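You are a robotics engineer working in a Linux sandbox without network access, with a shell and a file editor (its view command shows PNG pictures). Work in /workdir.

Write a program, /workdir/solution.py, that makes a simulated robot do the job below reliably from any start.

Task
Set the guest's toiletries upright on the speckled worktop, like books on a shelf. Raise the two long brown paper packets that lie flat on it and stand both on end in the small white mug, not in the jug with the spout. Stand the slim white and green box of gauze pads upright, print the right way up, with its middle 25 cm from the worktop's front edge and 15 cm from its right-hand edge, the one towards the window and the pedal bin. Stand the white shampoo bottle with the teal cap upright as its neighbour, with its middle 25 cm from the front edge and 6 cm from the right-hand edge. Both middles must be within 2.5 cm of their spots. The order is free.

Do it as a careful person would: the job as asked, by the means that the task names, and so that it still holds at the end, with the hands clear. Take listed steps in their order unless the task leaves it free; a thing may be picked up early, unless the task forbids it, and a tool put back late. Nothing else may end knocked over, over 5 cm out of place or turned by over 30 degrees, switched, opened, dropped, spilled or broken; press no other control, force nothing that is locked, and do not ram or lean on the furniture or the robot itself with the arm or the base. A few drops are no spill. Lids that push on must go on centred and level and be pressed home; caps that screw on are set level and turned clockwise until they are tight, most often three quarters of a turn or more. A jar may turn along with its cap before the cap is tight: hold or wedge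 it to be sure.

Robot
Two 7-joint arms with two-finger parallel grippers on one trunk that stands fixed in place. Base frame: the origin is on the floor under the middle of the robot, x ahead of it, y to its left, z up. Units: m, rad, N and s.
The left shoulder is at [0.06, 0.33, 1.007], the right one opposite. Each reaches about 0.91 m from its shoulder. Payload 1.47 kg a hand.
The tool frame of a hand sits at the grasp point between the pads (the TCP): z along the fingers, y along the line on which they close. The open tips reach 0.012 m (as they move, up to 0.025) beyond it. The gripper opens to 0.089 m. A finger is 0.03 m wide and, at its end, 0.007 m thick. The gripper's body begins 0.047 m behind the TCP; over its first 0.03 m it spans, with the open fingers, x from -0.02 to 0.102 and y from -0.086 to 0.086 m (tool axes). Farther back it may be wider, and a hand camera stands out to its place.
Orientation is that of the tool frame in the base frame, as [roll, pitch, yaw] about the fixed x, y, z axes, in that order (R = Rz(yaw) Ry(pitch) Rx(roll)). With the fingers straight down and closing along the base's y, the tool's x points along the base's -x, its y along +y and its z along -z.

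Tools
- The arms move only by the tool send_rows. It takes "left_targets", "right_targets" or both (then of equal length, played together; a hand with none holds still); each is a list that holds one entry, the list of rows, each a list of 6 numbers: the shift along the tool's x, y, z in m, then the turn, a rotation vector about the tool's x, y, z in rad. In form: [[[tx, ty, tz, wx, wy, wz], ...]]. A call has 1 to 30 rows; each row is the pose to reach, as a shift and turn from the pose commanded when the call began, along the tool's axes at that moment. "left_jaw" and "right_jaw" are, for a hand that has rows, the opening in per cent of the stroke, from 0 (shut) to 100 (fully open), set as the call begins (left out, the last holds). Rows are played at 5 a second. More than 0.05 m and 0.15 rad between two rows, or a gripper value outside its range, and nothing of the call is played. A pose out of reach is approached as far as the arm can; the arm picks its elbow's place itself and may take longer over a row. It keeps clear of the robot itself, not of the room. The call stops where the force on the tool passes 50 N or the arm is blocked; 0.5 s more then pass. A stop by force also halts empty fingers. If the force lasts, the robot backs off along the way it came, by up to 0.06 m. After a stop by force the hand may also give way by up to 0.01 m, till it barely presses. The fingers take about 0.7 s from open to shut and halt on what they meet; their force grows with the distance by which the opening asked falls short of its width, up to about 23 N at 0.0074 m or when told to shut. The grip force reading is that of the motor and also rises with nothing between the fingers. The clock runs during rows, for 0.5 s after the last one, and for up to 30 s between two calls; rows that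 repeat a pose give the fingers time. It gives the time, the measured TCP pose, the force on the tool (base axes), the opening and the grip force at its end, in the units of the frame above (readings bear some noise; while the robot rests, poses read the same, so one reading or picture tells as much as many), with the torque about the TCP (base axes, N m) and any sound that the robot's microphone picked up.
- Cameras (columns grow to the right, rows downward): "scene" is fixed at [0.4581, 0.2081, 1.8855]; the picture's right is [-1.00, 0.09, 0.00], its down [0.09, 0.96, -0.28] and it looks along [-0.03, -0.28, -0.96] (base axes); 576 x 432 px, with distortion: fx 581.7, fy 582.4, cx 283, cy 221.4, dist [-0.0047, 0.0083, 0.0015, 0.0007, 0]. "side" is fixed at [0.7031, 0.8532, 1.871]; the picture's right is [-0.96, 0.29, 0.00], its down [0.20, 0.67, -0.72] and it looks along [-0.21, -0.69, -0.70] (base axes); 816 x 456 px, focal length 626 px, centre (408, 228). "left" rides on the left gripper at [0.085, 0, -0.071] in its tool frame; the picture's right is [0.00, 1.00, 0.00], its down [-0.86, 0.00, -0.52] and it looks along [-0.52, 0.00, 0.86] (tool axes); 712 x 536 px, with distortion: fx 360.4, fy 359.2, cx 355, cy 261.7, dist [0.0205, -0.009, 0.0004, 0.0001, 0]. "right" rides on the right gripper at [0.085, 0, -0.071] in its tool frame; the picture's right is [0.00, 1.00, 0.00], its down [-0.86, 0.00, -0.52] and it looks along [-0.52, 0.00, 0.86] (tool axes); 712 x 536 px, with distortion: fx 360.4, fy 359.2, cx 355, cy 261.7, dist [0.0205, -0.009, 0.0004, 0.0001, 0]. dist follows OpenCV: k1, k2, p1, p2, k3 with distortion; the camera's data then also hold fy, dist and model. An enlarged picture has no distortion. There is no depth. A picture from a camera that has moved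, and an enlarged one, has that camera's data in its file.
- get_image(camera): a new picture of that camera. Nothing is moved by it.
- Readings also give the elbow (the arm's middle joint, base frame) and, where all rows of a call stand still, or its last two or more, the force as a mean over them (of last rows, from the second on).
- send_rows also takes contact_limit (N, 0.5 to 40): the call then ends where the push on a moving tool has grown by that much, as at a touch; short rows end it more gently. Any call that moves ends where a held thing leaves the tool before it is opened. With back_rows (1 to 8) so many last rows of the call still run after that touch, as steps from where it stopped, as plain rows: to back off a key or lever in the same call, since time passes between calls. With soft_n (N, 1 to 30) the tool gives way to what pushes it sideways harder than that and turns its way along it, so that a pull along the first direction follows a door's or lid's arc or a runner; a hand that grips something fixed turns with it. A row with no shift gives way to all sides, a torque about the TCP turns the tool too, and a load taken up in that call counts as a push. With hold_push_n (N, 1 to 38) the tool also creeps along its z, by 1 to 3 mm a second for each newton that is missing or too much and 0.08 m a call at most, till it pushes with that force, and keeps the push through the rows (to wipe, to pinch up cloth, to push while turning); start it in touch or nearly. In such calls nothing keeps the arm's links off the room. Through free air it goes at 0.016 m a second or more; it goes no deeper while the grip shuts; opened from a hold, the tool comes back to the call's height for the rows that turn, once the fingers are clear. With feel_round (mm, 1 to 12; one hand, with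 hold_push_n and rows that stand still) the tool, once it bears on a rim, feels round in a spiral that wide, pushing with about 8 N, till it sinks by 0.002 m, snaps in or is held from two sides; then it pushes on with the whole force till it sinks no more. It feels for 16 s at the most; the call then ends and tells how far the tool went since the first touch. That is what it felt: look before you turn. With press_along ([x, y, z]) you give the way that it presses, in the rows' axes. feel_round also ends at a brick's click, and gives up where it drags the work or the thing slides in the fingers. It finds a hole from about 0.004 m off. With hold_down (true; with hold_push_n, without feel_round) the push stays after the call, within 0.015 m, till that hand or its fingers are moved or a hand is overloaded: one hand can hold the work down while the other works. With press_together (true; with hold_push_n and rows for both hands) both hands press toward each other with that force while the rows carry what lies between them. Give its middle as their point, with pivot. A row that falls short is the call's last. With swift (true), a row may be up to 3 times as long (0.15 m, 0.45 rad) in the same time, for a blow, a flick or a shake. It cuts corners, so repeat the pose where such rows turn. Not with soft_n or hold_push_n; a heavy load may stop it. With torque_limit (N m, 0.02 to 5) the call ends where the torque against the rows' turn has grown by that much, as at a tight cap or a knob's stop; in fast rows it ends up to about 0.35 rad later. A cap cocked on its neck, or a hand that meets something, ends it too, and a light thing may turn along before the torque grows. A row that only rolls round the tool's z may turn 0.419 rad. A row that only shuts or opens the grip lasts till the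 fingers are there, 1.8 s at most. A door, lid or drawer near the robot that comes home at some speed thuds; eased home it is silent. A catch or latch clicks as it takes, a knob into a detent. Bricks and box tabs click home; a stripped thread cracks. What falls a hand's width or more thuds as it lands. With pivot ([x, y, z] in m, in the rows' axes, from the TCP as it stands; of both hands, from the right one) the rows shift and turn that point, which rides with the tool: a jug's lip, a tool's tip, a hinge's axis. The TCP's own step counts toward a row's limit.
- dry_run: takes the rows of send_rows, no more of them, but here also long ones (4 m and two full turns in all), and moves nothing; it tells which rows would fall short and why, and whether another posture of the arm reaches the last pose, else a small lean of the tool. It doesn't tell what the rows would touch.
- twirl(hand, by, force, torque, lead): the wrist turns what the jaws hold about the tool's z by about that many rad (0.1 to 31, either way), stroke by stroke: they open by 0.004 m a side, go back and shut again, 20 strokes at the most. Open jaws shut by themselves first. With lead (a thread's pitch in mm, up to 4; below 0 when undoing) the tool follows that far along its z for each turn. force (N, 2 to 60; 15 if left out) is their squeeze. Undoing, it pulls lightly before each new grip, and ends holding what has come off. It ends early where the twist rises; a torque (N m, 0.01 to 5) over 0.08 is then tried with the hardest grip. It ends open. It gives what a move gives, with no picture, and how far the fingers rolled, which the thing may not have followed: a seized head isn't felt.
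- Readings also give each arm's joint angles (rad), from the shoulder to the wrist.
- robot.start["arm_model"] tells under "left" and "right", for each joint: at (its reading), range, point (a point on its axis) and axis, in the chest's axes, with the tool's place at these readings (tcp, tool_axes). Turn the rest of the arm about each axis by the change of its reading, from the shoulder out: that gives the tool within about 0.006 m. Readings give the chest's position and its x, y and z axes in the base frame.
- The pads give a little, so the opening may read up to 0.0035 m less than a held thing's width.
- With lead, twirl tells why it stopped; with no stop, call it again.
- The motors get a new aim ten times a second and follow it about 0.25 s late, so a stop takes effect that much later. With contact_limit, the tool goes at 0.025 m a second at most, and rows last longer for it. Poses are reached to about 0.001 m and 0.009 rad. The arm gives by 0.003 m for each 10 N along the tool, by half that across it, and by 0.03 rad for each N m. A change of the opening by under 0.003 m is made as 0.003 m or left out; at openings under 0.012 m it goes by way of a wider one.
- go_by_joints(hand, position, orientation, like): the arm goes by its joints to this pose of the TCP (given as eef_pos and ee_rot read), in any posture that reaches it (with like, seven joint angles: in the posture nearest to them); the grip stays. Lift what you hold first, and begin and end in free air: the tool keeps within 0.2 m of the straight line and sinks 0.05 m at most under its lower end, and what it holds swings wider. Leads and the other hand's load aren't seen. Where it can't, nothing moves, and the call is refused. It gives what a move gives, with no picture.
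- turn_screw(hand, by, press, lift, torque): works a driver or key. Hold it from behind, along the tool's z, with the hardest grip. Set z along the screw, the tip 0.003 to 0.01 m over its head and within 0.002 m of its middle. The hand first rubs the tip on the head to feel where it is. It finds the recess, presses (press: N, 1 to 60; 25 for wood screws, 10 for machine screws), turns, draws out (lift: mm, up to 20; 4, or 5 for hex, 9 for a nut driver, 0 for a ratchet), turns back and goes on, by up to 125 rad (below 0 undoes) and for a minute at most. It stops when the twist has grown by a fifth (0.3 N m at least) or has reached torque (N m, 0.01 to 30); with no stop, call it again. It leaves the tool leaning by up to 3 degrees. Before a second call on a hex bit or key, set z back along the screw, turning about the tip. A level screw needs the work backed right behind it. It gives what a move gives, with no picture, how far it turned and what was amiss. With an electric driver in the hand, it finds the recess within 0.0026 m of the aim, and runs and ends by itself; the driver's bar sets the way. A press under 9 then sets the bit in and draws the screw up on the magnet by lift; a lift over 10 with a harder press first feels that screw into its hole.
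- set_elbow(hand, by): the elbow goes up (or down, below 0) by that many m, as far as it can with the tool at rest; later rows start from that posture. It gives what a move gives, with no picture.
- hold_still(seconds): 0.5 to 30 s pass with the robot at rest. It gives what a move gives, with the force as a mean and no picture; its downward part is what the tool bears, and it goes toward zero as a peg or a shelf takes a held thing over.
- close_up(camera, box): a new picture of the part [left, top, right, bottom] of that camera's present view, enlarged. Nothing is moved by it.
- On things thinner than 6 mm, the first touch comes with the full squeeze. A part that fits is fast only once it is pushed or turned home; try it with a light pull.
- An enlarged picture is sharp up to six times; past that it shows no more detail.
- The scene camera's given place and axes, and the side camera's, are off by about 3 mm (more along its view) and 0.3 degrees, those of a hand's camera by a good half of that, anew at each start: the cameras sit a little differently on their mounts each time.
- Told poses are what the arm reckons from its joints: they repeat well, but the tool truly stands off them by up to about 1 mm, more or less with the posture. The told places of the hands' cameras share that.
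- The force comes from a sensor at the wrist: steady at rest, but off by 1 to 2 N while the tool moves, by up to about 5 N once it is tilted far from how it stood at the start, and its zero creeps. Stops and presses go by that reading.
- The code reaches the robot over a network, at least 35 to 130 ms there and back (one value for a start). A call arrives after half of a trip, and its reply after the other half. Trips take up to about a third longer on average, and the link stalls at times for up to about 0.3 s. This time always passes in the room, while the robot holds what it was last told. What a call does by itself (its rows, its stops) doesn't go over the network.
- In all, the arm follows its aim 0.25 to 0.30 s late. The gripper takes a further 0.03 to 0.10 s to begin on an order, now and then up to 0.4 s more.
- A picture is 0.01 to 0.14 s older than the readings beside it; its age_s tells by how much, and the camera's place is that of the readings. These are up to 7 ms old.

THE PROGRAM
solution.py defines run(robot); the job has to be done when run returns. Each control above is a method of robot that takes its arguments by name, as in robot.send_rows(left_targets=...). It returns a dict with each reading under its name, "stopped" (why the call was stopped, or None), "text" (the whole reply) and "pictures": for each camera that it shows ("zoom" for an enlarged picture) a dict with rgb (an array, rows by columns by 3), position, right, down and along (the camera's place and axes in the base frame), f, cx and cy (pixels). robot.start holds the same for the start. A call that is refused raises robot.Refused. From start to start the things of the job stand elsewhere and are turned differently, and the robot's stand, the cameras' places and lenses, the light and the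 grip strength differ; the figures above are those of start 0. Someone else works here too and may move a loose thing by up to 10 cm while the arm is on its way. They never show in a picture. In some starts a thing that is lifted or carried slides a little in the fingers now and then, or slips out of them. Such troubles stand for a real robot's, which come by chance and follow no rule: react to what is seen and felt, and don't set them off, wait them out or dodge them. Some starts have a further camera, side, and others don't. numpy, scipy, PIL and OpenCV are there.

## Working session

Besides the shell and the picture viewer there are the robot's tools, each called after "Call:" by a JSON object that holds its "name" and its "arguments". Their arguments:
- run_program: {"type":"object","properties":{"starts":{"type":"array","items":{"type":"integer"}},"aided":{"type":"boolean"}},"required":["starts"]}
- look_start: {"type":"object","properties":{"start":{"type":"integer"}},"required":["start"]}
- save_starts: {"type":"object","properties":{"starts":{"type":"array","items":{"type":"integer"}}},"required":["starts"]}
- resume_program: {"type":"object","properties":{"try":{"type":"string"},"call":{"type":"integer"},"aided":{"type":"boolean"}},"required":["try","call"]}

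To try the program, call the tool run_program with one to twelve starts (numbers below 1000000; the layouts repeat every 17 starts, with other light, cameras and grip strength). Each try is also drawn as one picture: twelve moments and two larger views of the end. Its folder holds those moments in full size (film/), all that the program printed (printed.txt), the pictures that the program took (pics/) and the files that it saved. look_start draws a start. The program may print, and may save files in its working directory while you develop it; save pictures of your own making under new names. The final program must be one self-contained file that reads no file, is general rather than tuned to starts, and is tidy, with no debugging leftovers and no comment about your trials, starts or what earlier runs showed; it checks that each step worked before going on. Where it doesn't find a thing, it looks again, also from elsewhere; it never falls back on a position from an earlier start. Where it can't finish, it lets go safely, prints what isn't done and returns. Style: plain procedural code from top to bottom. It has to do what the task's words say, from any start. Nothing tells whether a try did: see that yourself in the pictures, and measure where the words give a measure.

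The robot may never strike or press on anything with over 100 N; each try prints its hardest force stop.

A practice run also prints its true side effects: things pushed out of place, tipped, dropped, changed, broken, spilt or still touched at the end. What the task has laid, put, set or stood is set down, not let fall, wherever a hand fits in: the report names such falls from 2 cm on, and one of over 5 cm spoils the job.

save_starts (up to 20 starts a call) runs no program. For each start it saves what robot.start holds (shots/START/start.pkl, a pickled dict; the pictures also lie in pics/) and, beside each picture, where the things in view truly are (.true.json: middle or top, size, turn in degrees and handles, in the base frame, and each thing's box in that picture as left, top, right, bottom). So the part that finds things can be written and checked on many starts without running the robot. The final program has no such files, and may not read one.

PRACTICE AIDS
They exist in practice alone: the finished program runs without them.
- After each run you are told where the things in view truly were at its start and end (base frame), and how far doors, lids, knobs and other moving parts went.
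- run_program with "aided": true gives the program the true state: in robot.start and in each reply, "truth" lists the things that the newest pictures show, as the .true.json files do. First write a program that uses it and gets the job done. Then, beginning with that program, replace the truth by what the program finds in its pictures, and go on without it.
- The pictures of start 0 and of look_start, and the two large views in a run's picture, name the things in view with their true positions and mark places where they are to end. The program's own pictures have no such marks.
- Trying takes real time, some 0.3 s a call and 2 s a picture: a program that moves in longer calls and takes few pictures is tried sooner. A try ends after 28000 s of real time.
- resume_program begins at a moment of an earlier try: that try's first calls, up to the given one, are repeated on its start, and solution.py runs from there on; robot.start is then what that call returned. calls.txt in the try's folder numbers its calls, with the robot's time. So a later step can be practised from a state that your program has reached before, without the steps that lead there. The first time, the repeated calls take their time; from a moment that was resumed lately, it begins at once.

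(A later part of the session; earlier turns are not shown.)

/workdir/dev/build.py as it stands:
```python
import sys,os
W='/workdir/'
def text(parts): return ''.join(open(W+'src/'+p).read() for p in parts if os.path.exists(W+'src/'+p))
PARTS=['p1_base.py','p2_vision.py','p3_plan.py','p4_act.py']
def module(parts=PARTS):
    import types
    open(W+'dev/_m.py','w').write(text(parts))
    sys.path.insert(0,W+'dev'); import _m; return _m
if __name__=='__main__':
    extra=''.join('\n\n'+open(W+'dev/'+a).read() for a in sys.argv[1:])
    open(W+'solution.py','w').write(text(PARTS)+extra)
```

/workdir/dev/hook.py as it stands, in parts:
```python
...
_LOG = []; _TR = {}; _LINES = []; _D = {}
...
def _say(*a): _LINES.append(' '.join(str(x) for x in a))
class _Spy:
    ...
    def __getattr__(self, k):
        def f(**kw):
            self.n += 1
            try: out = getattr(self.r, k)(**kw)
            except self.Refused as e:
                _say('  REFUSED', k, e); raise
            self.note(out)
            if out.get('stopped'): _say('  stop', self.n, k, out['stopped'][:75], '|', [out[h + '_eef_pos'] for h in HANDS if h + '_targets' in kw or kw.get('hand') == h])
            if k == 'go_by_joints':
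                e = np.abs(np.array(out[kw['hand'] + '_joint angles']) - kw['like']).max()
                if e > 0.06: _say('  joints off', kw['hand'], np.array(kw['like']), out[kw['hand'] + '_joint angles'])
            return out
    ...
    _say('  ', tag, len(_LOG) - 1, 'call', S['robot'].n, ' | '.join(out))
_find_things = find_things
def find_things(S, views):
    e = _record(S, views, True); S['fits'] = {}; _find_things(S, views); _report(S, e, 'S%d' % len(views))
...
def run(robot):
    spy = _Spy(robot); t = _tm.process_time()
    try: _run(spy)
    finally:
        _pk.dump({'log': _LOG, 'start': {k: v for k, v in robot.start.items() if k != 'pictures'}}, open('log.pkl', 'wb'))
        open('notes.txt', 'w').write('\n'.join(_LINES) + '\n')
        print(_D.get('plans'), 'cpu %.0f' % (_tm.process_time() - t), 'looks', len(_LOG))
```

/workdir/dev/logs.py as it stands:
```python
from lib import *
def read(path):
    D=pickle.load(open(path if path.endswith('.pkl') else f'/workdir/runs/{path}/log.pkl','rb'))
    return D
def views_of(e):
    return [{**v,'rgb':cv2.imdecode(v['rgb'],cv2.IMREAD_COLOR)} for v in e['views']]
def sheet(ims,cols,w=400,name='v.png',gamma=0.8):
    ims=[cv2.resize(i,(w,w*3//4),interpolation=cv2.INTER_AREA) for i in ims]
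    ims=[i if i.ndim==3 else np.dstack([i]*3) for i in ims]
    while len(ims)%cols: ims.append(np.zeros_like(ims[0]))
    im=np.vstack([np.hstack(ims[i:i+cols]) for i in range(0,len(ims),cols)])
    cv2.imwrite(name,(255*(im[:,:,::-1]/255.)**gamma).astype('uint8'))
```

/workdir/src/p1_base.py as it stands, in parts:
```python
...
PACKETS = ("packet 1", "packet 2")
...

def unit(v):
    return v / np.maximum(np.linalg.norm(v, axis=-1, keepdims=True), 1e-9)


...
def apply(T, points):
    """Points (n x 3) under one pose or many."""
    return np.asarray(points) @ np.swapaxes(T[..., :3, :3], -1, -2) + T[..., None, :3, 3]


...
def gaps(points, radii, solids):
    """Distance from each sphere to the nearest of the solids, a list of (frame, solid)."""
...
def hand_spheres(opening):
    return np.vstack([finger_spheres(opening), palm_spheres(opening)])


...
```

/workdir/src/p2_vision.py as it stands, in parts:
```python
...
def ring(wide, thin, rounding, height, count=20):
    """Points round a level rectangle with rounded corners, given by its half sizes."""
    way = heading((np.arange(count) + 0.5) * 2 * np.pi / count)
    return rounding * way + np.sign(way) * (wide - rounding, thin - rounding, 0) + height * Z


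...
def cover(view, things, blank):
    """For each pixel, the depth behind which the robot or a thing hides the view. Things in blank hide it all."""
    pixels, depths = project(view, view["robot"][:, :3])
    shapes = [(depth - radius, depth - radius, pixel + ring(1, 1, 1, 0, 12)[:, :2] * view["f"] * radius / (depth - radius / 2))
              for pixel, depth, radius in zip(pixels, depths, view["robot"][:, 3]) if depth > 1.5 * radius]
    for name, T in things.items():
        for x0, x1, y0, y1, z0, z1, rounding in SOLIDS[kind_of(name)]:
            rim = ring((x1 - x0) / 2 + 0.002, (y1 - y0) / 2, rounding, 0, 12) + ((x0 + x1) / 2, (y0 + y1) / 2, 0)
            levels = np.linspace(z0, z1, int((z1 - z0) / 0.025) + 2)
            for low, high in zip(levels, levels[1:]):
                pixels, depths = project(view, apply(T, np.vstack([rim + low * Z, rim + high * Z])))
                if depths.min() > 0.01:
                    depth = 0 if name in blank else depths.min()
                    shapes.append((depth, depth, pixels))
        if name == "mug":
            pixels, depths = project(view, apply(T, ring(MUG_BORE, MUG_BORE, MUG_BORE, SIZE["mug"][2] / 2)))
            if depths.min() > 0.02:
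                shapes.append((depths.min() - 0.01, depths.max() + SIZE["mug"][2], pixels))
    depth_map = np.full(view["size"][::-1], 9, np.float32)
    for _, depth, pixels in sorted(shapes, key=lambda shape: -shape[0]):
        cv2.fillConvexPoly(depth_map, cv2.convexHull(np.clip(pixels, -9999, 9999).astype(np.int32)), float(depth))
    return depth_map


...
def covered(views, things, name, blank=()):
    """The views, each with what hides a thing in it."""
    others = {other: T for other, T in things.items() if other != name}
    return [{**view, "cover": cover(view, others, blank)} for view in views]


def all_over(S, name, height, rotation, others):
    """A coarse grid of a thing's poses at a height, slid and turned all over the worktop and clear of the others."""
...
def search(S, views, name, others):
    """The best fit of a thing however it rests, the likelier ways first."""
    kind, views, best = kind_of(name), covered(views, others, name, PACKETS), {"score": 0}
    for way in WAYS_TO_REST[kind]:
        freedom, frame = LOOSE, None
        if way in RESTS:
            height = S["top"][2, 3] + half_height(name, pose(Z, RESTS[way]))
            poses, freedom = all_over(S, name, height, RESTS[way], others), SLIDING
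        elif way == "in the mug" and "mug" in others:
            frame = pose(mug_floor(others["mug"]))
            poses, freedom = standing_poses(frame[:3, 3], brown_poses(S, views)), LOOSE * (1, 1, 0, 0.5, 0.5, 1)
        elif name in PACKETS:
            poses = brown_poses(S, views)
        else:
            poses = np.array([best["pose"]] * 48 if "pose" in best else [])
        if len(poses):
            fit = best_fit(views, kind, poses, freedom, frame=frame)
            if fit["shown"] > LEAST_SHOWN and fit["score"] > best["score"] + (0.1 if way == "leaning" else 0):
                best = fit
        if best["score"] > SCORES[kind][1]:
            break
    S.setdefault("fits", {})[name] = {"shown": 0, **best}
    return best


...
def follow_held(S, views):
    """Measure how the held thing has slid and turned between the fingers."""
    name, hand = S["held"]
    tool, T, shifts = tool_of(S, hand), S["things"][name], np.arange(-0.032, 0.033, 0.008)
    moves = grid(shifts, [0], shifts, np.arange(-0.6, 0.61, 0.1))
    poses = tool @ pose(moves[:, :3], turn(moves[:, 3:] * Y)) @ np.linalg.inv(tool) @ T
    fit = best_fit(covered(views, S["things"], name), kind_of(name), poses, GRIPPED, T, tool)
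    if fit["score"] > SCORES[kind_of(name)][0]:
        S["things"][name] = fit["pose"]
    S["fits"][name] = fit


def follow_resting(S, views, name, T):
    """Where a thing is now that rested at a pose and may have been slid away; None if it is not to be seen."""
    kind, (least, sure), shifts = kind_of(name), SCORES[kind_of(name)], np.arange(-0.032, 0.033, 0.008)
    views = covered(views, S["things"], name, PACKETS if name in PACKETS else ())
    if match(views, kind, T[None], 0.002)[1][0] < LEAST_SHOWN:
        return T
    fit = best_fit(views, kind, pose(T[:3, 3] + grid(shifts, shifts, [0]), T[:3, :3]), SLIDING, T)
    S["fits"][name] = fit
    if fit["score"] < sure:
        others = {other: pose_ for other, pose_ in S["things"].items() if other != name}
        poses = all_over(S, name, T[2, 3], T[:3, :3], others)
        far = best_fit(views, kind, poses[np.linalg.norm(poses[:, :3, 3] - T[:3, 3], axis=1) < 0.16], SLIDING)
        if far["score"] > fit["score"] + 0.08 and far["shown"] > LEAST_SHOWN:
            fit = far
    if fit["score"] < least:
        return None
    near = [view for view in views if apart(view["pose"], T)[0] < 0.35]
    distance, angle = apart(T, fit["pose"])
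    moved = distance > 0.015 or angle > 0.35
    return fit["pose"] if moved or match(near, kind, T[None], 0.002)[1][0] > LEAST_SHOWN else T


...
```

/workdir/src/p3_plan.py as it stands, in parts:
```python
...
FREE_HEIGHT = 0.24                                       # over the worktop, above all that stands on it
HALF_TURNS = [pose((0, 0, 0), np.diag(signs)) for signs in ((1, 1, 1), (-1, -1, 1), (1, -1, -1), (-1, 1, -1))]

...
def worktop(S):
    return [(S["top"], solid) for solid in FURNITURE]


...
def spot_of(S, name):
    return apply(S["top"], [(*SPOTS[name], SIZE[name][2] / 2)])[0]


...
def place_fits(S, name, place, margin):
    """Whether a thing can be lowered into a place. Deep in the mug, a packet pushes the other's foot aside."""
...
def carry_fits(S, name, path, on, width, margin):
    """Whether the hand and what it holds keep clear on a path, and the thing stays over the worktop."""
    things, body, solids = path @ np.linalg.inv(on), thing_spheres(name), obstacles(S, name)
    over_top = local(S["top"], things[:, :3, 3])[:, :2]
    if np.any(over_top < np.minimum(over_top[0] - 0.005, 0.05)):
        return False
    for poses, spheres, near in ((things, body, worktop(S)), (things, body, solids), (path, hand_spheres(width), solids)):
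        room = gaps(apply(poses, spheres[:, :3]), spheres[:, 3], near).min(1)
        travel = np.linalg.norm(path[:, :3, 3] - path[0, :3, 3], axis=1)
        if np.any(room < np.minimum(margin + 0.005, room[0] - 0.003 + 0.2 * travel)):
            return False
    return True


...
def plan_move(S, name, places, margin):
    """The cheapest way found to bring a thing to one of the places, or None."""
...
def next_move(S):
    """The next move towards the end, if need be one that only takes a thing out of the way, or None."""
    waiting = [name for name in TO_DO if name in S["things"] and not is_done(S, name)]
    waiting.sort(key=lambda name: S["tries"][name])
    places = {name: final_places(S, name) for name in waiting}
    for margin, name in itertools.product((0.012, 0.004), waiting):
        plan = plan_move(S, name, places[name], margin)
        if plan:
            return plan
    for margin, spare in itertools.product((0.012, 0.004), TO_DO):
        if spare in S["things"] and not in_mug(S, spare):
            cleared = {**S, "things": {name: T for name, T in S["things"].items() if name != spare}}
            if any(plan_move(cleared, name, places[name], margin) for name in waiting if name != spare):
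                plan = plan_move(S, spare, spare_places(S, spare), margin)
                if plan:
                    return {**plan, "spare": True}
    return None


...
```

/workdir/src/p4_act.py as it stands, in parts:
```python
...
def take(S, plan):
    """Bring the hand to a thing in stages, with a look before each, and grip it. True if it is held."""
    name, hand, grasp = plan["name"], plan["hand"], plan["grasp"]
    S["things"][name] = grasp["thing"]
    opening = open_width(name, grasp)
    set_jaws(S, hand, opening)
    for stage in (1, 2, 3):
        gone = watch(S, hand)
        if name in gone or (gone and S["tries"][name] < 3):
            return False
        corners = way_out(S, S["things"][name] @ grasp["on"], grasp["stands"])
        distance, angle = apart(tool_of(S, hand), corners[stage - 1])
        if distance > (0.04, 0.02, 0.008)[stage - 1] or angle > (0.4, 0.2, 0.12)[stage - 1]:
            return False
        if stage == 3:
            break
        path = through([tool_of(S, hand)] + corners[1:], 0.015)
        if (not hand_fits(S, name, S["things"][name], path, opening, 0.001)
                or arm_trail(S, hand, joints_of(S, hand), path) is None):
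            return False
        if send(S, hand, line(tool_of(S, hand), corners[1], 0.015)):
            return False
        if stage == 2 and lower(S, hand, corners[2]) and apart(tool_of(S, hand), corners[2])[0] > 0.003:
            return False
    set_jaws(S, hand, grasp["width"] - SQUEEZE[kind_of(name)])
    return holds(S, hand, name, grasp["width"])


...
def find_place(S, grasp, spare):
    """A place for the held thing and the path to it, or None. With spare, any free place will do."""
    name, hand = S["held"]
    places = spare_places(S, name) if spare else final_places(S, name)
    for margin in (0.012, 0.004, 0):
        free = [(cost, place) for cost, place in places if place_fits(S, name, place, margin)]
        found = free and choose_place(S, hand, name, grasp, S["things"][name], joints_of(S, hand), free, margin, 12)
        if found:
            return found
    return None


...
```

```bash
cd /workdir/dev; python - <<'EOF'
p='../src/p2_vision.py'; s=open(p).read()
s=s.replace('''    S.setdefault("fits", {})[name] = {"shown": 0, **best}
''','').replace('''        S["things"][name] = fit["pose"]
    S["fits"][name] = fit
''','''        S["things"][name] = fit["pose"]
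''').replace('''    S["fits"][name] = fit
''','').replace('''        others = {other: pose_ for other, pose_ in S["things"].items() if other != name}
        poses = all_over(S, name, T[2, 3], T[:3, :3], others)
''','''        poses = all_over(S, name, T[2, 3], T[:3, :3], without(S["things"], name))
''').replace('''    others = {other: T for other, T in things.items() if other != name}
    return [{**view, "cover": cover(view, others, blank)} for view in views]
''','''    return [{**view, "cover": cover(view, without(things, name), blank)} for view in views]
''').replace('''    shapes = [(depth - radius, depth - radius, pixel + ring(1, 1, 1, 0, 12)[:, :2] * view["f"] * radius / (depth - radius / 2))
''','''    circle = view["f"] * ring(1, 1, 1, 0, 12)[:, :2]
    shapes = [(depth - radius, depth - radius, pixel + circle * radius / (depth - radius / 2))
''')
open(p,'w').write(s)
p='../src/p1_base.py'; s=open(p).read()
s=s.replace('''def unit(v):''','''def without(things, name):
    return {other: T for other, T in things.items() if other != name}


def unit(v):''')
open(p,'w').write(s)
p='../src/p3_plan.py'; s=open(p).read()
s=s.replace('''{**S, "things": {name: T for name, T in S["things"].items() if name != spare}}''','''{**S, "things": without(S["things"], spare)}''')
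s=s.replace('''    for margin, name in itertools.product((0.012, 0.004), waiting):
        plan = plan_move(S, name, places[name], margin)
''','''    for (margin, dearest), name in itertools.product(((0.012, 0.7), (0.012, np.inf), (0.004, np.inf)), waiting):
        plan = plan_move(S, name, [place for place in places[name] if place[0] < dearest], margin)
''')
s=s.replace('''    for poses, spheres, near in ((things, body, worktop(S)), (things, body, solids), (path, hand_spheres(width), solids)):
        room = gaps(apply(poses, spheres[:, :3]), spheres[:, 3], near).min(1)
        travel = np.linalg.norm(path[:, :3, 3] - path[0, :3, 3], axis=1)
''','''    travel, palm = np.linalg.norm(path[:, :3, 3] - path[0, :3, 3], axis=1), hand_spheres(width)
    for poses, spheres, near in ((things, body, worktop(S)), (things, body, solids), (path, palm, solids)):
        room = gaps(apply(poses, spheres[:, :3]), spheres[:, 3], near).min(1)
''')
open(p,'w').write(s)
p='../src/p4_act.py'; s=open(p).read()
s=s.replace("angle > (0.4, 0.2, 0.12)[stage - 1]","angle > (0.4, 0.25, 0.25)[stage - 1]")
open(p,'w').write(s)
s=open('hook.py').read()
s=s.replace('''_find_things = find_things
''','''_FITS = []
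_best_fit = best_fit
def best_fit(*a, **k):
    r = _best_fit(*a, **k); _FITS.append(r); return r
_search = search
def search(S, views, name, others):
    r = _search(S, views, name, others); S.setdefault('fits', {})[name] = {'shown': 0, **r}; return r
_follow_held = follow_held
def follow_held(S, views):
    _FITS.clear(); _follow_held(S, views); S['fits'][S['held'][0]] = _FITS[0]
_follow_resting = follow_resting
def follow_resting(S, views, name, T):
    _FITS.clear(); r = _follow_resting(S, views, name, T)
    if _FITS: S['fits'][name] = _FITS[0]
    return r
_find_things = find_things
''').replace("if e > 0.06: _say('  joints off'","if e > 0.2: _say('  joints off'")
s=s.replace('''        print(_D.get('plans'), 'cpu %.0f' % (_tm.process_time() - t), 'looks', len(_LOG))''','''        end = _LOG[-1].get('after', {})
        print(_D.get('plans'), 'cpu %.0f' % (_tm.process_time() - t), 'looks', len(_LOG), 'leans', [int(np.degrees(np.arccos(min(1, abs(end[n][2, 2]))))) for n in PACKETS if n in end])''')
open('hook.py','w').write(s)
EOF
export OMP_NUM_THREADS=1 OPENBLAS_NUM_THREADS=1; (python t8.py 0 1 2 3 4 5 6 7 8 > a.txt &  python t8.py 9 10 11 12 13 14 15 16 > b.txt; wait); cat a.txt b.txt | cut -c1-230; python build.py hook.py
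```

```text
0 True box:r c0.0 az0/0->0/0 0s | bottle:r c0.1 az90/-45->-0/-45 0s | packet 1:l c0.0 az-16/45->-15/-42 0s | packet 2:l c0.0 az2/45->-15/-48 1s
1 True bottle:r c0.1 az90/-45->-0/-45 0s | packet 1:l c0.2 az9/45->-15/-42 0s | box:r c0.1 az0/20->0/20 0s | packet 2:r c0.1 az0/35->-15/-58 0s
2 True box:r c0.1 az0/20->0/20 0s | bottle:r c0.1 az90/-45->-0/-45 0s | packet 1:l c0.0 az-2/45->15/-42 0s | packet 2:r c0.3 az-7/25->15/-68 0s
3 True box:r c0.1 az0/20->0/20 0s | bottle:r c0.1 az90/-45->-0/-45 0s | packet 2:l c0.8 az0/10->15/-77 22s | packet 1:l c0.1 az-87/35->15/-58 56s
4 True bottle:r c0.1 az90/-45->-0/-45 1s | packet 1:r c0.0 az57/45->15/-42 0s | box:r c0.1 az0/20->0/20 0s | packet 2:r c0.0 az0/45->15/-48 0s
5 True box:r c0.1 az0/20->0/20 0s | bottle:r c0.0 az90/60->-0/60 0s | packet 1:r c0.0 az0/45->15/-42 0s | packet 2:r c0.0 az-1/45->15/-48 0s
6 True box:r c0.1 az0/20->0/20 0s | bottle:r c0.0 az90/60->-0/60 0s | packet 1:l c0.0 az41/45->-0/-42 0s | packet 2:r c0.3 az0/25->-0/-68 5s
7 True box:r c0.1 az180/20->-0/20 0s | bottle:r c0.1 az-90/-45->0/-45 1s | packet 1:l c0.3 az-90/25->15/-62 0s | packet 2:r c0.0 az0/45->15/-48 0s
8 True box:r c0.1 az0/20->180/20 0s | bottle:r c0.0 az90/60->-0/60 0s | packet 1:l c0.0 az-8/45->-15/-42 0s | packet 2:r c0.3 az0/25->-15/-68 3s
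9 True bottle:r c0.1 az90/-45->-0/-45 0s | box:r c0.1 az0/20->0/20 0s | packet 1:r c0.0 az16/45->15/-42 0s | packet 2:r c0.6 az0/25->15/-68 1s
10 True box:r c0.1 az0/20->0/20 0s | packet 1:l c0.0 az-43/45->15/-42 0s | bottle:r c0.1 az90/-45->-0/-45 0s | packet 2:r c0.0 az0/45->15/-48 0s
11 True packet 1:r c0.9 az-99/0->15/-87 7s | packet 2:r c0.1 az0/35->15/-58 7s | box:r c0.3 az180/-20->-0/-20 16s | bottle:r c0.1 az-90/-45->0/-45 2s
12 True bottle:r c0.0 az90/60->-0/60 0s | packet 1:l c0.4 az-77/35->-0/-52 0s | box:r c0.1 az0/20->0/20 0s | packet 2:r c0.1 az-1/35->-0/-58 1s
13 True box:r c0.3 az0/20->0/20 0s | bottle:r c0.0 az90/60->-0/60 0s | packet 1:l c0.0 az0/45->-15/-42 0s | packet 2:l c0.8 az-2/10->-15/-83 9s
14 True box:r c0.0 az0/0->0/0 1s | bottle:r c0.1 az90/-45->-0/-45 1s | packet 2:l c0.0 az23/45->-0/-42 8s | packet 1:l c0.2 az18/45->-0/-48 19s
15 True box:r c0.0 az0/0->0/0 0s | bottle:r c0.1 az-90/-45->0/-45 1s | packet 1:l c0.0 az-8/45->-30/-42 0s | packet 2:l c0.4 az0/-35->-30/58 14s
16 True box:r c0.1 az0/20->0/20 0s | bottle:r c0.0 az90/60->-0/60 0s | packet 1:l c0.0 az-3/45->-15/-42 0s | packet 2:l c0.8 az0/10->-15/-83 9s
```

Call:
{"name": "run_program", "arguments": {"starts": [53,55,58,59,65,66], "aided": true}}

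```text
start 53: the program ran to its end; ended at 415 s after 240 calls; force stops 0; side effects: none; picture: runs/014_start53/film.png
truly, at the start (base frame, m): dental kit packet middle [0.375, 0.14, 0.776], turned 83.0 degrees; mug middle [0.56, 0.11, 0.817], turned -155.0 degrees; comb packet middle [0.374, 0.001, 0.774], turned 88.0 degrees; shampoo bottle middle [0.434, -0.175, 0.867], turned -90.0 degrees; wash cupboard worktop top [0.559, -0.012, 0.77], turned -90.0 degrees; box of gauze pads middle [0.407, -0.052, 0.822], turned 0.0 degrees; shampoo bottle flip lid middle [0.434, -0.175, 0.97], turned to -0.0 degrees (shut 0.0, open 150.0); white jug middle [0.4, 0.292, 0.843], turned -60.0 degrees; kettle lid middle [0.661, 0.329, 0.985], turned to -0.0 degrees (shut 0.0, open 82.0); lid middle [0.75, 0.05, 1.036], turned -90.0 degrees; kettle switch middle [0.563, 0.277, 0.808], turned to 0.0 degrees (shut 0.0, open 14.0)
truly, at the end (base frame, m): dental kit packet middle [0.551, 0.115, 0.874], turned -89.0 degrees; mug middle [0.56, 0.11, 0.817], turned -155.0 degrees; comb packet middle [0.602, 0.121, 0.859], turned -82.0 degrees; shampoo bottle middle [0.533, -0.181, 0.867], turned 179.0 degrees; wash cupboard worktop top [0.559, -0.012, 0.77], turned -90.0 degrees; box of gauze pads middle [0.533, -0.09, 0.823], turned -1.0 degrees; shampoo bottle flip lid middle [0.533, -0.18, 0.97], turned to -0.0 degrees (shut 0.0, open 150.0); white jug middle [0.4, 0.292, 0.843], turned -60.0 degrees; kettle lid middle [0.661, 0.329, 0.985], turned to -0.0 degrees (shut 0.0, open 82.0)
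truly, parts that move: shampoo bottle flip lid turns from 0 (shut) to 150 (open) degrees: -0 at the start, -0 to -0 on the way, -0 at the end; kettle lid turns from 0 (shut) to 82 (open) degrees: -0 at the start, -0 to -0 on the way, -0 at the end; kettle switch turns from 0 (shut) to 14 (open) degrees: 0 at the start, 0 to 0 on the way, 0 at the end; spray bottle trigger turns from 0 (shut) to 20 (open) degrees: -0 at the start, -0 to -0 on the way, -0 at the end; shower gel bottle flip lid turns from 0 (shut) to 150 (open) degrees: -0 at the start, -0 to -0 on the way, -0 at the end; wash cupboard drawer slides from 0 (shut) to 415 (open) mm: 0 at the start, 0 to 0 on the way, 0 at the end; top drawer unit drawer slides from 0 (shut) to 415 (open) mm: 0 at the start, 0 to 0 on the way, 0 at the end; second drawer unit drawer slides from 0 (shut) to 415 (open) mm: 0 at the start, 0 to 0 on the way, 0 at the end
Both packets stand in the mug, box and bottle on their spots.
['box', 'bottle', 'packet 1', 'packet 2(lost)', 'packet 2(lost)', 'packet 2'] cpu 76 looks 40 leans [30, 0]

start 55: the program ran to its end; ended at 289 s after 166 calls; force stops 0; side effects: none; picture: runs/014_start55/film.png
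truly, at the start (base frame, m): dental kit packet middle [0.46, 0.16, 0.776], turned -90.0 degrees; mug middle [0.674, 0.027, 0.817], turned -170.0 degrees; comb packet middle [0.515, -0.148, 0.774], turned 147.0 degrees; shampoo bottle middle [0.387, -0.184, 0.867], turned -90.0 degrees; wash cupboard worktop top [0.609, -0.012, 0.77], turned -90.0 degrees; box of gauze pads middle [0.438, -0.031, 0.822], turned 0.0 degrees; shampoo bottle flip lid middle [0.387, -0.184, 0.97], turned to -0.0 degrees (shut 0.0, open 150.0); white jug middle [0.45, 0.292, 0.843], turned -60.0 degrees; shower gel bottle flip lid middle [0.8, -0.2, 0.95], turned to -0.0 degrees (shut 0.0, open 150.0); lid middle [0.8, 0.05, 1.036], turned -90.0 degrees; kettle lid middle [0.711, 0.329, 0.985], turned to -0.0 degrees (shut 0.0, open 82.0)
truly, at the end (base frame, m): dental kit packet middle [0.72, 0.04, 0.873], turned 112.0 degrees; mug middle [0.674, 0.027, 0.817], turned -170.0 degrees; comb packet middle [0.667, 0.017, 0.871], turned -68.0 degrees; shampoo bottle middle [0.586, -0.184, 0.867], turned -179.0 degrees; wash cupboard worktop top [0.609, -0.012, 0.77], turned -90.0 degrees; box of gauze pads middle [0.579, -0.078, 0.822], turned -1.0 degrees; shampoo bottle flip lid middle [0.586, -0.184, 0.97], turned to -0.0 degrees (shut 0.0, open 150.0); white jug middle [0.45, 0.292, 0.843], turned -60.0 degrees; kettle lid middle [0.711, 0.329, 0.985], turned to -0.0 degrees (shut 0.0, open 82.0)
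truly, parts that move: shampoo bottle flip lid turns from 0 (shut) to 150 (open) degrees: -0 at the start, -0 to -0 on the way, -0 at the end; shower gel bottle flip lid turns from 0 (shut) to 150 (open) degrees: -0 at the start, -0 to -0 on the way, -0 at the end; kettle lid turns from 0 (shut) to 82 (open) degrees: -0 at the start, -0 to -0 on the way, -0 at the end; kettle switch turns from 0 (shut) to 14 (open) degrees: 0 at the start, 0 to 0 on the way, 0 at the end; wash cupboard drawer slides from 0 (shut) to 415 (open) mm: 0 at the start, 0 to 0 on the way, 0 at the end; top drawer unit drawer slides from 0 (shut) to 415 (open) mm: 0 at the start, 0 to 0 on the way, 0 at the end; second drawer unit drawer slides from 0 (shut) to 415 (open) mm: 0 at the start, 0 to 0 on the way, 0 at the end
Both packets stand in the mug, box and bottle on their spots.
['bottle', 'packet 1', 'packet 2', 'box'] cpu 58 looks 29 leans [7, 8]

start 58: the program ran to its end; ended at 285 s after 166 calls; force stops 0; side effects: none; picture: runs/014_start58/film.png
truly, at the start (base frame, m): dental kit packet middle [0.46, 0.16, 0.776], turned -90.0 degrees; mug middle [0.668, 0.121, 0.817], turned 1.0 degrees; comb packet middle [0.488, 0.029, 0.774], turned -180.0 degrees; shampoo bottle middle [0.357, -0.183, 0.867], turned -90.0 degrees; wash cupboard worktop top [0.609, -0.012, 0.77], turned -90.0 degrees; box of gauze pads middle [0.417, -0.119, 0.822], turned 0.0 degrees; shampoo bottle flip lid middle [0.357, -0.183, 0.97], turned to -0.0 degrees (shut 0.0, open 150.0); white jug middle [0.45, 0.292, 0.843], turned -60.0 degrees; sponge middle [0.565, 0.3, 0.786]; kettle switch middle [0.613, 0.277, 0.808], turned to 0.0 degrees (shut 0.0, open 14.0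); kettle lid middle [0.711, 0.329, 0.985], turned to -0.0 degrees (shut 0.0, open 82.0); lid middle [0.8, 0.05, 1.036], turned -90.0 degrees
truly, at the end (base frame, m): dental kit packet middle [0.674, 0.126, 0.86], turned 104.0 degrees; mug middle [0.668, 0.121, 0.817], turned 1.0 degrees; comb packet middle [0.659, 0.123, 0.865], turned 104.0 degrees; shampoo bottle middle [0.581, -0.179, 0.867], turned 1.0 degrees; wash cupboard worktop top [0.609, -0.012, 0.77], turned -90.0 degrees; box of gauze pads middle [0.584, -0.09, 0.822], turned 180.0 degrees; shampoo bottle flip lid middle [0.581, -0.18, 0.97], turned to -0.0 degrees (shut 0.0, open 150.0); white jug middle [0.45, 0.292, 0.843], turned -60.0 degrees; kettle lid middle [0.711, 0.329, 0.985], turned to -0.0 degrees (shut 0.0, open 82.0)
truly, parts that move: shampoo bottle flip lid turns from 0 (shut) to 150 (open) degrees: -0 at the start, -0 to -0 on the way, -0 at the end; kettle switch turns from 0 (shut) to 14 (open) degrees: 0 at the start, 0 to 0 on the way, 0 at the end; kettle lid turns from 0 (shut) to 82 (open) degrees: -0 at the start, -0 to -0 on the way, -0 at the end; shower gel bottle flip lid turns from 0 (shut) to 150 (open) degrees: -0 at the start, -0 to -0 on the way, -0 at the end; wash cupboard drawer slides from 0 (shut) to 415 (open) mm: 0 at the start, 0 to 0 on the way, 0 at the end; top drawer unit drawer slides from 0 (shut) to 415 (open) mm: 0 at the start, 0 to 0 on the way, 0 at the end
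Both packets stand in the mug, box and bottle on their spots.
['box', 'bottle', 'packet 1', 'packet 2'] cpu 58 looks 29 leans [26, 21]

start 59: the program ran to its end; ended at 351 s after 208 calls; force stops 0; side effects: none; picture: runs/014_start59/film.png
truly, at the start (base frame, m): dental kit packet middle [0.46, 0.16, 0.776], turned -90.0 degrees; mug middle [0.646, 0.029, 0.817], turned 118.0 degrees; comb packet middle [0.426, 0.003, 0.774], turned -98.0 degrees; shampoo bottle middle [0.501, -0.157, 0.867], turned -90.0 degrees; wash cupboard worktop top [0.609, -0.012, 0.77], turned -90.0 degrees; box of gauze pads middle [0.434, -0.079, 0.822], turned 0.0 degrees; shampoo bottle flip lid middle [0.501, -0.157, 0.97], turned to -0.0 degrees (shut 0.0, open 150.0); white jug middle [0.45, 0.292, 0.843], turned -60.0 degrees; kettle lid middle [0.711, 0.329, 0.985], turned to -0.0 degrees (shut 0.0, open 82.0); kettle switch middle [0.613, 0.277, 0.808], turned to 0.0 degrees (shut 0.0, open 14.0); sponge middle [0.565, 0.3, 0.786]; lid middle [0.8, 0.05, 1.036], turned -90.0 degrees
truly, at the end (base frame, m): dental kit packet middle [0.627, 0.024, 0.874], turned 69.0 degrees; mug middle [0.646, 0.029, 0.817], turned 118.0 degrees; comb packet middle [0.682, 0.009, 0.872], turned 77.0 degrees; shampoo bottle middle [0.582, -0.18, 0.867], turned -120.0 degrees; wash cupboard worktop top [0.609, -0.012, 0.77], turned -90.0 degrees; box of gauze pads middle [0.578, -0.084, 0.822], turned -58.0 degrees; shampoo bottle flip lid middle [0.581, -0.18, 0.97], turned to -0.0 degrees (shut 0.0, open 150.0); white jug middle [0.45, 0.292, 0.843], turned -60.0 degrees; kettle lid middle [0.711, 0.329, 0.985], turned to -0.0 degrees (shut 0.0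, open 82.0)
truly, parts that move: shampoo bottle flip lid turns from 0 (shut) to 150 (open) degrees: -0 at the start, -0 to -0 on the way, -0 at the end; kettle lid turns from 0 (shut) to 82 (open) degrees: -0 at the start, -0 to -0 on the way, -0 at the end; kettle switch turns from 0 (shut) to 14 (open) degrees: 0 at the start, 0 to 0 on the way, 0 at the end; shower gel bottle flip lid turns from 0 (shut) to 150 (open) degrees: -0 at the start, -0 to -0 on the way, -0 at the end; wash cupboard drawer slides from 0 (shut) to 415 (open) mm: 0 at the start, 0 to 0 on the way, 0 at the end; top drawer unit drawer slides from 0 (shut) to 415 (open) mm: 0 at the start, 0 to 0 on the way, 0 at the end
Both packets stand in the mug, box and bottle on their spots.
['box', 'bottle', 'packet 1(x)', 'packet 2', 'packet 1'] cpu 67 looks 36 leans [8, 3]

start 65: the program ran to its end; ended at 288 s after 166 calls; force stops 0; side effects: none; picture: runs/014_start65/film.png
truly, at the start (base frame, m): dental kit packet middle [0.417, 0.084, 0.776], turned -67.0 degrees; mug middle [0.681, 0.1, 0.817], turned -113.0 degrees; comb packet middle [0.581, -0.04, 0.774], turned 108.0 degrees; shampoo bottle middle [0.528, -0.153, 0.867], turned -90.0 degrees; wash cupboard worktop top [0.609, -0.012, 0.77], turned -90.0 degrees; box of gauze pads middle [0.41, -0.092, 0.822], turned 0.0 degrees; shampoo bottle flip lid middle [0.528, -0.153, 0.97], turned to -0.0 degrees (shut 0.0, open 150.0); white jug middle [0.45, 0.292, 0.843], turned -60.0 degrees; sponge middle [0.565, 0.3, 0.786]; kettle switch middle [0.613, 0.277, 0.808], turned to 0.0 degrees (shut 0.0, open 14.0); kettle lid middle [0.711, 0.329, 0.985], turned to -0.0 degrees (shut 0.0, open 82.0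); lid middle [0.8, 0.05, 1.036], turned -90.0 degrees
truly, at the end (base frame, m): dental kit packet middle [0.718, 0.117, 0.874], turned 92.0 degrees; mug middle [0.681, 0.1, 0.817], turned -113.0 degrees; comb packet middle [0.66, 0.106, 0.871], turned -67.0 degrees; shampoo bottle middle [0.583, -0.183, 0.867], turned -142.0 degrees; wash cupboard worktop top [0.609, -0.012, 0.77], turned -90.0 degrees; box of gauze pads middle [0.578, -0.08, 0.822], turned 0.0 degrees; shampoo bottle flip lid middle [0.584, -0.183, 0.97], turned to -0.0 degrees (shut 0.0, open 150.0); white jug middle [0.45, 0.292, 0.843], turned -60.0 degrees; kettle lid middle [0.711, 0.329, 0.985], turned to -0.0 degrees (shut 0.0, open 82.0)
truly, parts that move: shampoo bottle flip lid turns from 0 (shut) to 150 (open) degrees: -0 at the start, -0 to -0 on the way, -0 at the end; kettle switch turns from 0 (shut) to 14 (open) degrees: 0 at the start, 0 to 0 on the way, 0 at the end; kettle lid turns from 0 (shut) to 82 (open) degrees: -0 at the start, -0 to -0 on the way, -0 at the end; shower gel bottle flip lid turns from 0 (shut) to 150 (open) degrees: -0 at the start, -0 to -0 on the way, -0 at the end; wash cupboard drawer slides from 0 (shut) to 415 (open) mm: 0 at the start, 0 to 0 on the way, 0 at the end; top drawer unit drawer slides from 0 (shut) to 415 (open) mm: 0 at the start, 0 to 0 on the way, 0 at the end
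Both packets stand in the mug, box and bottle on their spots.
['bottle', 'packet 1', 'packet 2', 'box'] cpu 65 looks 29 leans [4, 12]

start 66: the program ran to its end; ended at 332 s after 195 calls; force stops 0; side effects: none; picture: runs/014_start66/film.png
truly, at the start (base frame, m): dental kit packet middle [0.46, 0.11, 0.776], turned -90.0 degrees; mug middle [0.684, 0.014, 0.817], turned -94.0 degrees; comb packet middle [0.434, -0.03, 0.774], turned -98.0 degrees; shampoo bottle middle [0.353, -0.21, 0.867], turned -90.0 degrees; wash cupboard worktop top [0.609, -0.062, 0.77], turned -90.0 degrees; box of gauze pads middle [0.453, -0.136, 0.822], turned 0.0 degrees; shampoo bottle flip lid middle [0.353, -0.21, 0.97], turned to -0.0 degrees (shut 0.0, open 150.0); kettle lid middle [0.711, 0.279, 0.985], turned to -0.0 degrees (shut 0.0, open 82.0); lid middle [0.8, 0.0, 1.036], turned -90.0 degrees; white jug middle [0.45, 0.242, 0.843], turned -60.0 degrees; kettle switch middle [0.613, 0.227, 0.808], turned to 0.0 degrees (shut 0.0, open 14.0); sponge middle [0.565, 0.25, 0.786]; kettle middle [0.71, 0.251, 0.884], turned -90.0 degrees; laundry detergent middle [0.8, 0.0, 0.911], turned -90.0 degrees; kettle plug middle [0.876, 0.16, 0.94], turned -90.0 degrees
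truly, at the end (base frame, m): dental kit packet middle [0.715, 0.031, 0.874], turned -91.0 degrees; mug middle [0.684, 0.014, 0.817], turned -94.0 degrees; comb packet middle [0.657, 0.027, 0.872], turned 106.0 degrees; shampoo bottle middle [0.581, -0.227, 0.867], turned 1.0 degrees; wash cupboard worktop top [0.609, -0.062, 0.77], turned -90.0 degrees; box of gauze pads middle [0.581, -0.138, 0.823], turned 0.0 degrees; shampoo bottle flip lid middle [0.581, -0.227, 0.97], turned to -0.0 degrees (shut 0.0, open 150.0); white jug middle [0.45, 0.242, 0.843], turned -60.0 degrees; kettle lid middle [0.711, 0.279, 0.985], turned to -0.0 degrees (shut 0.0, open 82.0)
truly, parts that move: shampoo bottle flip lid turns from 0 (shut) to 150 (open) degrees: -0 at the start, -0 to -0 on the way, -0 at the end; kettle lid turns from 0 (shut) to 82 (open) degrees: -0 at the start, -0 to -0 on the way, -0 at the end; kettle switch turns from 0 (shut) to 14 (open) degrees: 0 at the start, 0 to 0 on the way, 0 at the end; shower gel bottle flip lid turns from 0 (shut) to 150 (open) degrees: -0 at the start, -0 to -0 on the way, -0 at the end; wash cupboard drawer slides from 0 (shut) to 415 (open) mm: 0 at the start, 0 to 0 on the way, 0 at the end; spray bottle trigger turns from 0 (shut) to 20 (open) degrees: -0 at the start, -0 to -0 on the way, -0 at the end; top drawer unit drawer slides from 0 (shut) to 415 (open) mm: 0 at the start, 0 to 0 on the way, 0 at the end
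solution.py:1349: RuntimeWarning: invalid value encountered in arccos
  az = lambda T: np.degrees(np.arctan2(T[1, 2], T[0, 2])); tl = lambda T: np.degrees(np.arccos(-T[2, 2])) * (1 if T[2, 0] >= 0 else -1)
Both packets stand in the mug, box and bottle on their spots.
['box', 'bottle', 'packet 1(x)', 'packet 2', 'packet 1'] cpu 67 looks 33 leans [5, 5]
```

```bash
cd /workdir/runs; grep -n -A60 "PLAN.*packet 2" 014_start53/notes.txt | head -60 | cut -c1-170; echo; grep -h "PLAN" 014_start59/notes.txt 014_start65/notes.txt; grep -h -B4 "take False" 014_start59/notes.txt 014_start66/notes.txt | cut -c1-170
```

```text
39:PLAN call 131 packet 2:right az-7/25->10/-68 spare=False 0s
40-   w 23 call 137 
41-   w 24 call 140 
42-   w 25 call 144 
43- take True 0.0384 13.3 call 145
44-   w 26 call 148 H:packet 2 MOVED24 err7 (0.80,65)
45-  stop 149 send_rows stopped in row 1 (right hand): the held thing left the tool; the commanded  | [[0.3387, 0.1465, 0.8352]]
46- not held packet 2 0.034
47-   S4 27 call 164 packet 1 lean34in (0.81,146)
48:PLAN call 164 packet 2:right az-8/25->13/-68 spare=False 0s
49-   w 28 call 171 
50-   w 29 call 174 
51-   w 30 call 178 
52- take True 0.0384 13.4 call 179
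53-   w 31 call 182 H:packet 2 err3 (0.77,56)
54-  stop 183 send_rows stopped in row 5 (right hand): the held thing left the tool; the commanded  | [[0.3354, 0.1478, 0.9364]]
55- not held packet 2 0.0336
56-   S4 32 call 198 packet 1 lean32in (0.81,145)
57:PLAN call 198 packet 2:right az-12/25->14/-68 spare=False 0s
58-   w 33 call 205 
59-   w 34 call 208 
60-   w 35 call 212 
61- take True 0.0384 13.1 call 213
62-   w 36 call 216 H:packet 2 err4 (0.78,54)
63-   w 37 call 220 H:packet 2 err4 (0.73,53)
64-  stop 222 send_rows stopped in row 23 (right hand): the force on the tool changed by as much as | [[0.5302, 0.1179, 0.9127]]
65- set_down True dz 0.0052 F [0.2, 0.5, 0.1] open 0.0384 call 222
66-   w 38 call 224 box (0.37,23) | H:packet 2 err3 (0.64,31)
67- stands_well True bottom 0.0115 off [0.005 0.063]
68-   S4 39 call 240 packet 1 lean30in (0.69,61) | packet 2 lean1in (0.70,85)

PLAN call 11 box:right az1/20->180/20 spare=False 0s
PLAN call 58 bottle:right az92/60->-0/60 spare=False 0s
PLAN call 97 packet 1:right az-1/45->15/-42 spare=False 0s
PLAN call 124 packet 2:left az-8/45->-15/-42 spare=False 0s
PLAN call 166 packet 1:left az1/45->-15/-48 spare=False 0s
PLAN call 11 bottle:right az91/-45->0/-45 spare=False 8s
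PLAN call 47 packet 1:left az23/45->15/-42 spare=False 2s
PLAN call 88 packet 2:right az18/10->16/-83 spare=False 1s
PLAN call 129 box:right az1/20->-0/20 spare=False 0s
PLAN call 97 packet 1:right az-1/45->15/-42 spare=False 0s
   w 18 call 103 
   w 19 call 106 
   w 20 call 110 packet 1 MOVED92 (0.02,57)
 take False 0.0655 0.0 call 110
--
PLAN call 88 packet 1:left az-8/45->-30/-42 spare=False 0s
   w 15 call 94 
   w 16 call 97 
   w 17 call 101 packet 1 MOVED80 (0.01,60)
 take False 0.0648 0.1 call 101
```

View /workdir/runs/014_start53/film.png

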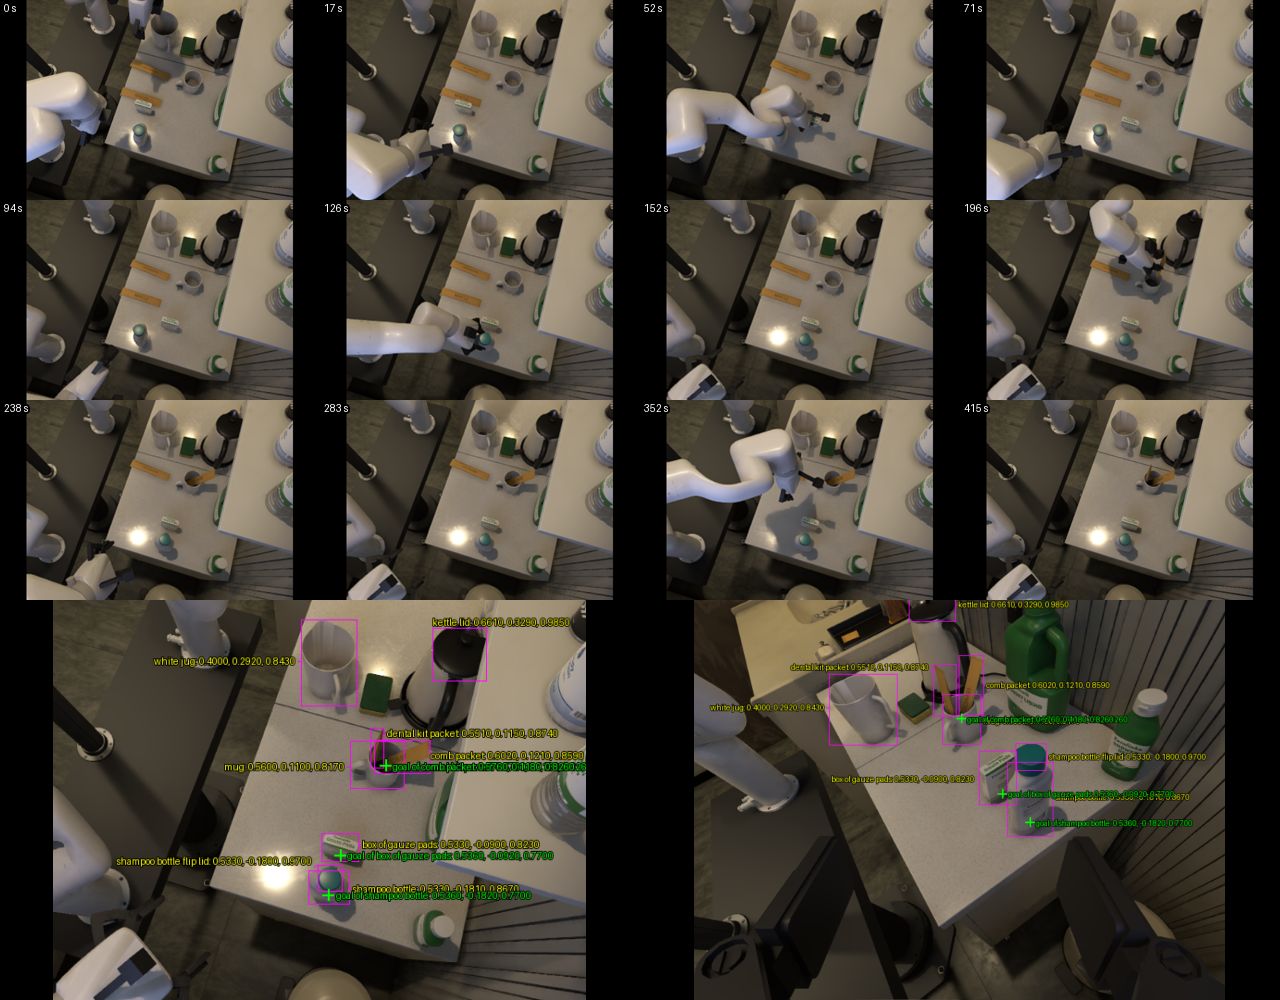

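```bash
cd /workdir/dev; python - <<'EOF'
p='../src/p4_act.py'; s=open(p).read()
s=s.replace('''    for margin in (0.012, 0.004, 0):
        free = [(cost, place) for cost, place in places if place_fits(S, name, place, margin)]
''','''    for margin, dearest in ((0.012, NEAT), (0.006, NEAT), (0.012, np.inf), (0.004, np.inf), (0, np.inf)):
        free = [(cost, place) for cost, place in places if cost < dearest and place_fits(S, name, place, margin)]
''')
open(p,'w').write(s)
p='../src/p3_plan.py'; s=open(p).read()
s=s.replace("((0.012, 0.7), (0.012, np.inf), (0.004, np.inf))","((0.012, NEAT), (0.012, np.inf), (0.004, np.inf))")
s=s.replace('''HALF_TURNS =''','''NEAT = 0.7                                               # places that cost more are a last resort
HALF_TURNS =''',1)
open(p,'w').write(s)
EOF
cat > w4.py <<'EOF'
from vis import *
E=[]
for r in sorted(glob.glob('/workdir/runs/01[2-9]_start*/log.pkl')+glob.glob('/workdir/runs/0[2-9]?_start*/log.pkl')):
    D=read(r); L=D['log']; w=[t for e in L for v in e['views'] for t in v['truth'] or [] if t['name']=='wash cupboard worktop']
    if not w: continue
    w=w[0]['top']; top=L[-1]['top']; S={'top':top}
    c=1000*(M.spot_of(S,'box')[:2]-(w[0]-0.023,w[1]-0.08)); tr=L[-1]['truth']
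    pl=[1000*(np.array(tr[k]['centre'][:2])-M.spot_of(S,n)[:2]) for k,n in(('box of gauze pads','box'),('shampoo bottle','bottle'))]
    print(r.split('/')[3],c.round(1),'yaw %.1f'%np.degrees(np.arctan2(top[1,0],top[0,0])),'placed',pl[0].round(),pl[1].round()); E.append(c)
print(np.mean(E,0),np.std(E,0))
EOF
python w4.py
```

```text
012_start34 [-3.  4.] yaw 0.0 placed [ 1. -1.] [-1.  1.]
012_start35 [0. 2.] yaw 0.0 placed [ 4. 12.] [-4.  2.]
012_start37 [-2.  3.] yaw 0.0 placed [13. -0.] [-2.  3.]
012_start40 [-2.  2.] yaw 0.0 placed [ 9. -1.] [-4.  2.]
012_start45 [-2. -1.] yaw 0.0 placed [0. 1.] [-3.  4.]
012_start46 [0. 1.] yaw 0.0 placed [ 8. -7.] [-10.   3.]
014_start53 [-1.8 -1. ] yaw -0.5 placed [-1.  3.] [-0.  2.]
014_start55 [-1.8 -1.4] yaw -0.5 placed [-5. 15.] [ 3. -1.]
014_start58 [0. 0.] yaw 0.0 placed [-2.  2.] [-5.  3.]
014_start59 [-1. -2.] yaw 0.0 placed [-7. 10.] [-3.  4.]
014_start65 [-1. -2.] yaw 0.0 placed [-7. 14.] [-2.  1.]
014_start66 [-1.  2.] yaw 0.0 placed [-4.  2.] [-4.  3.]
[-1.299  0.555] [0.922 1.961]
```

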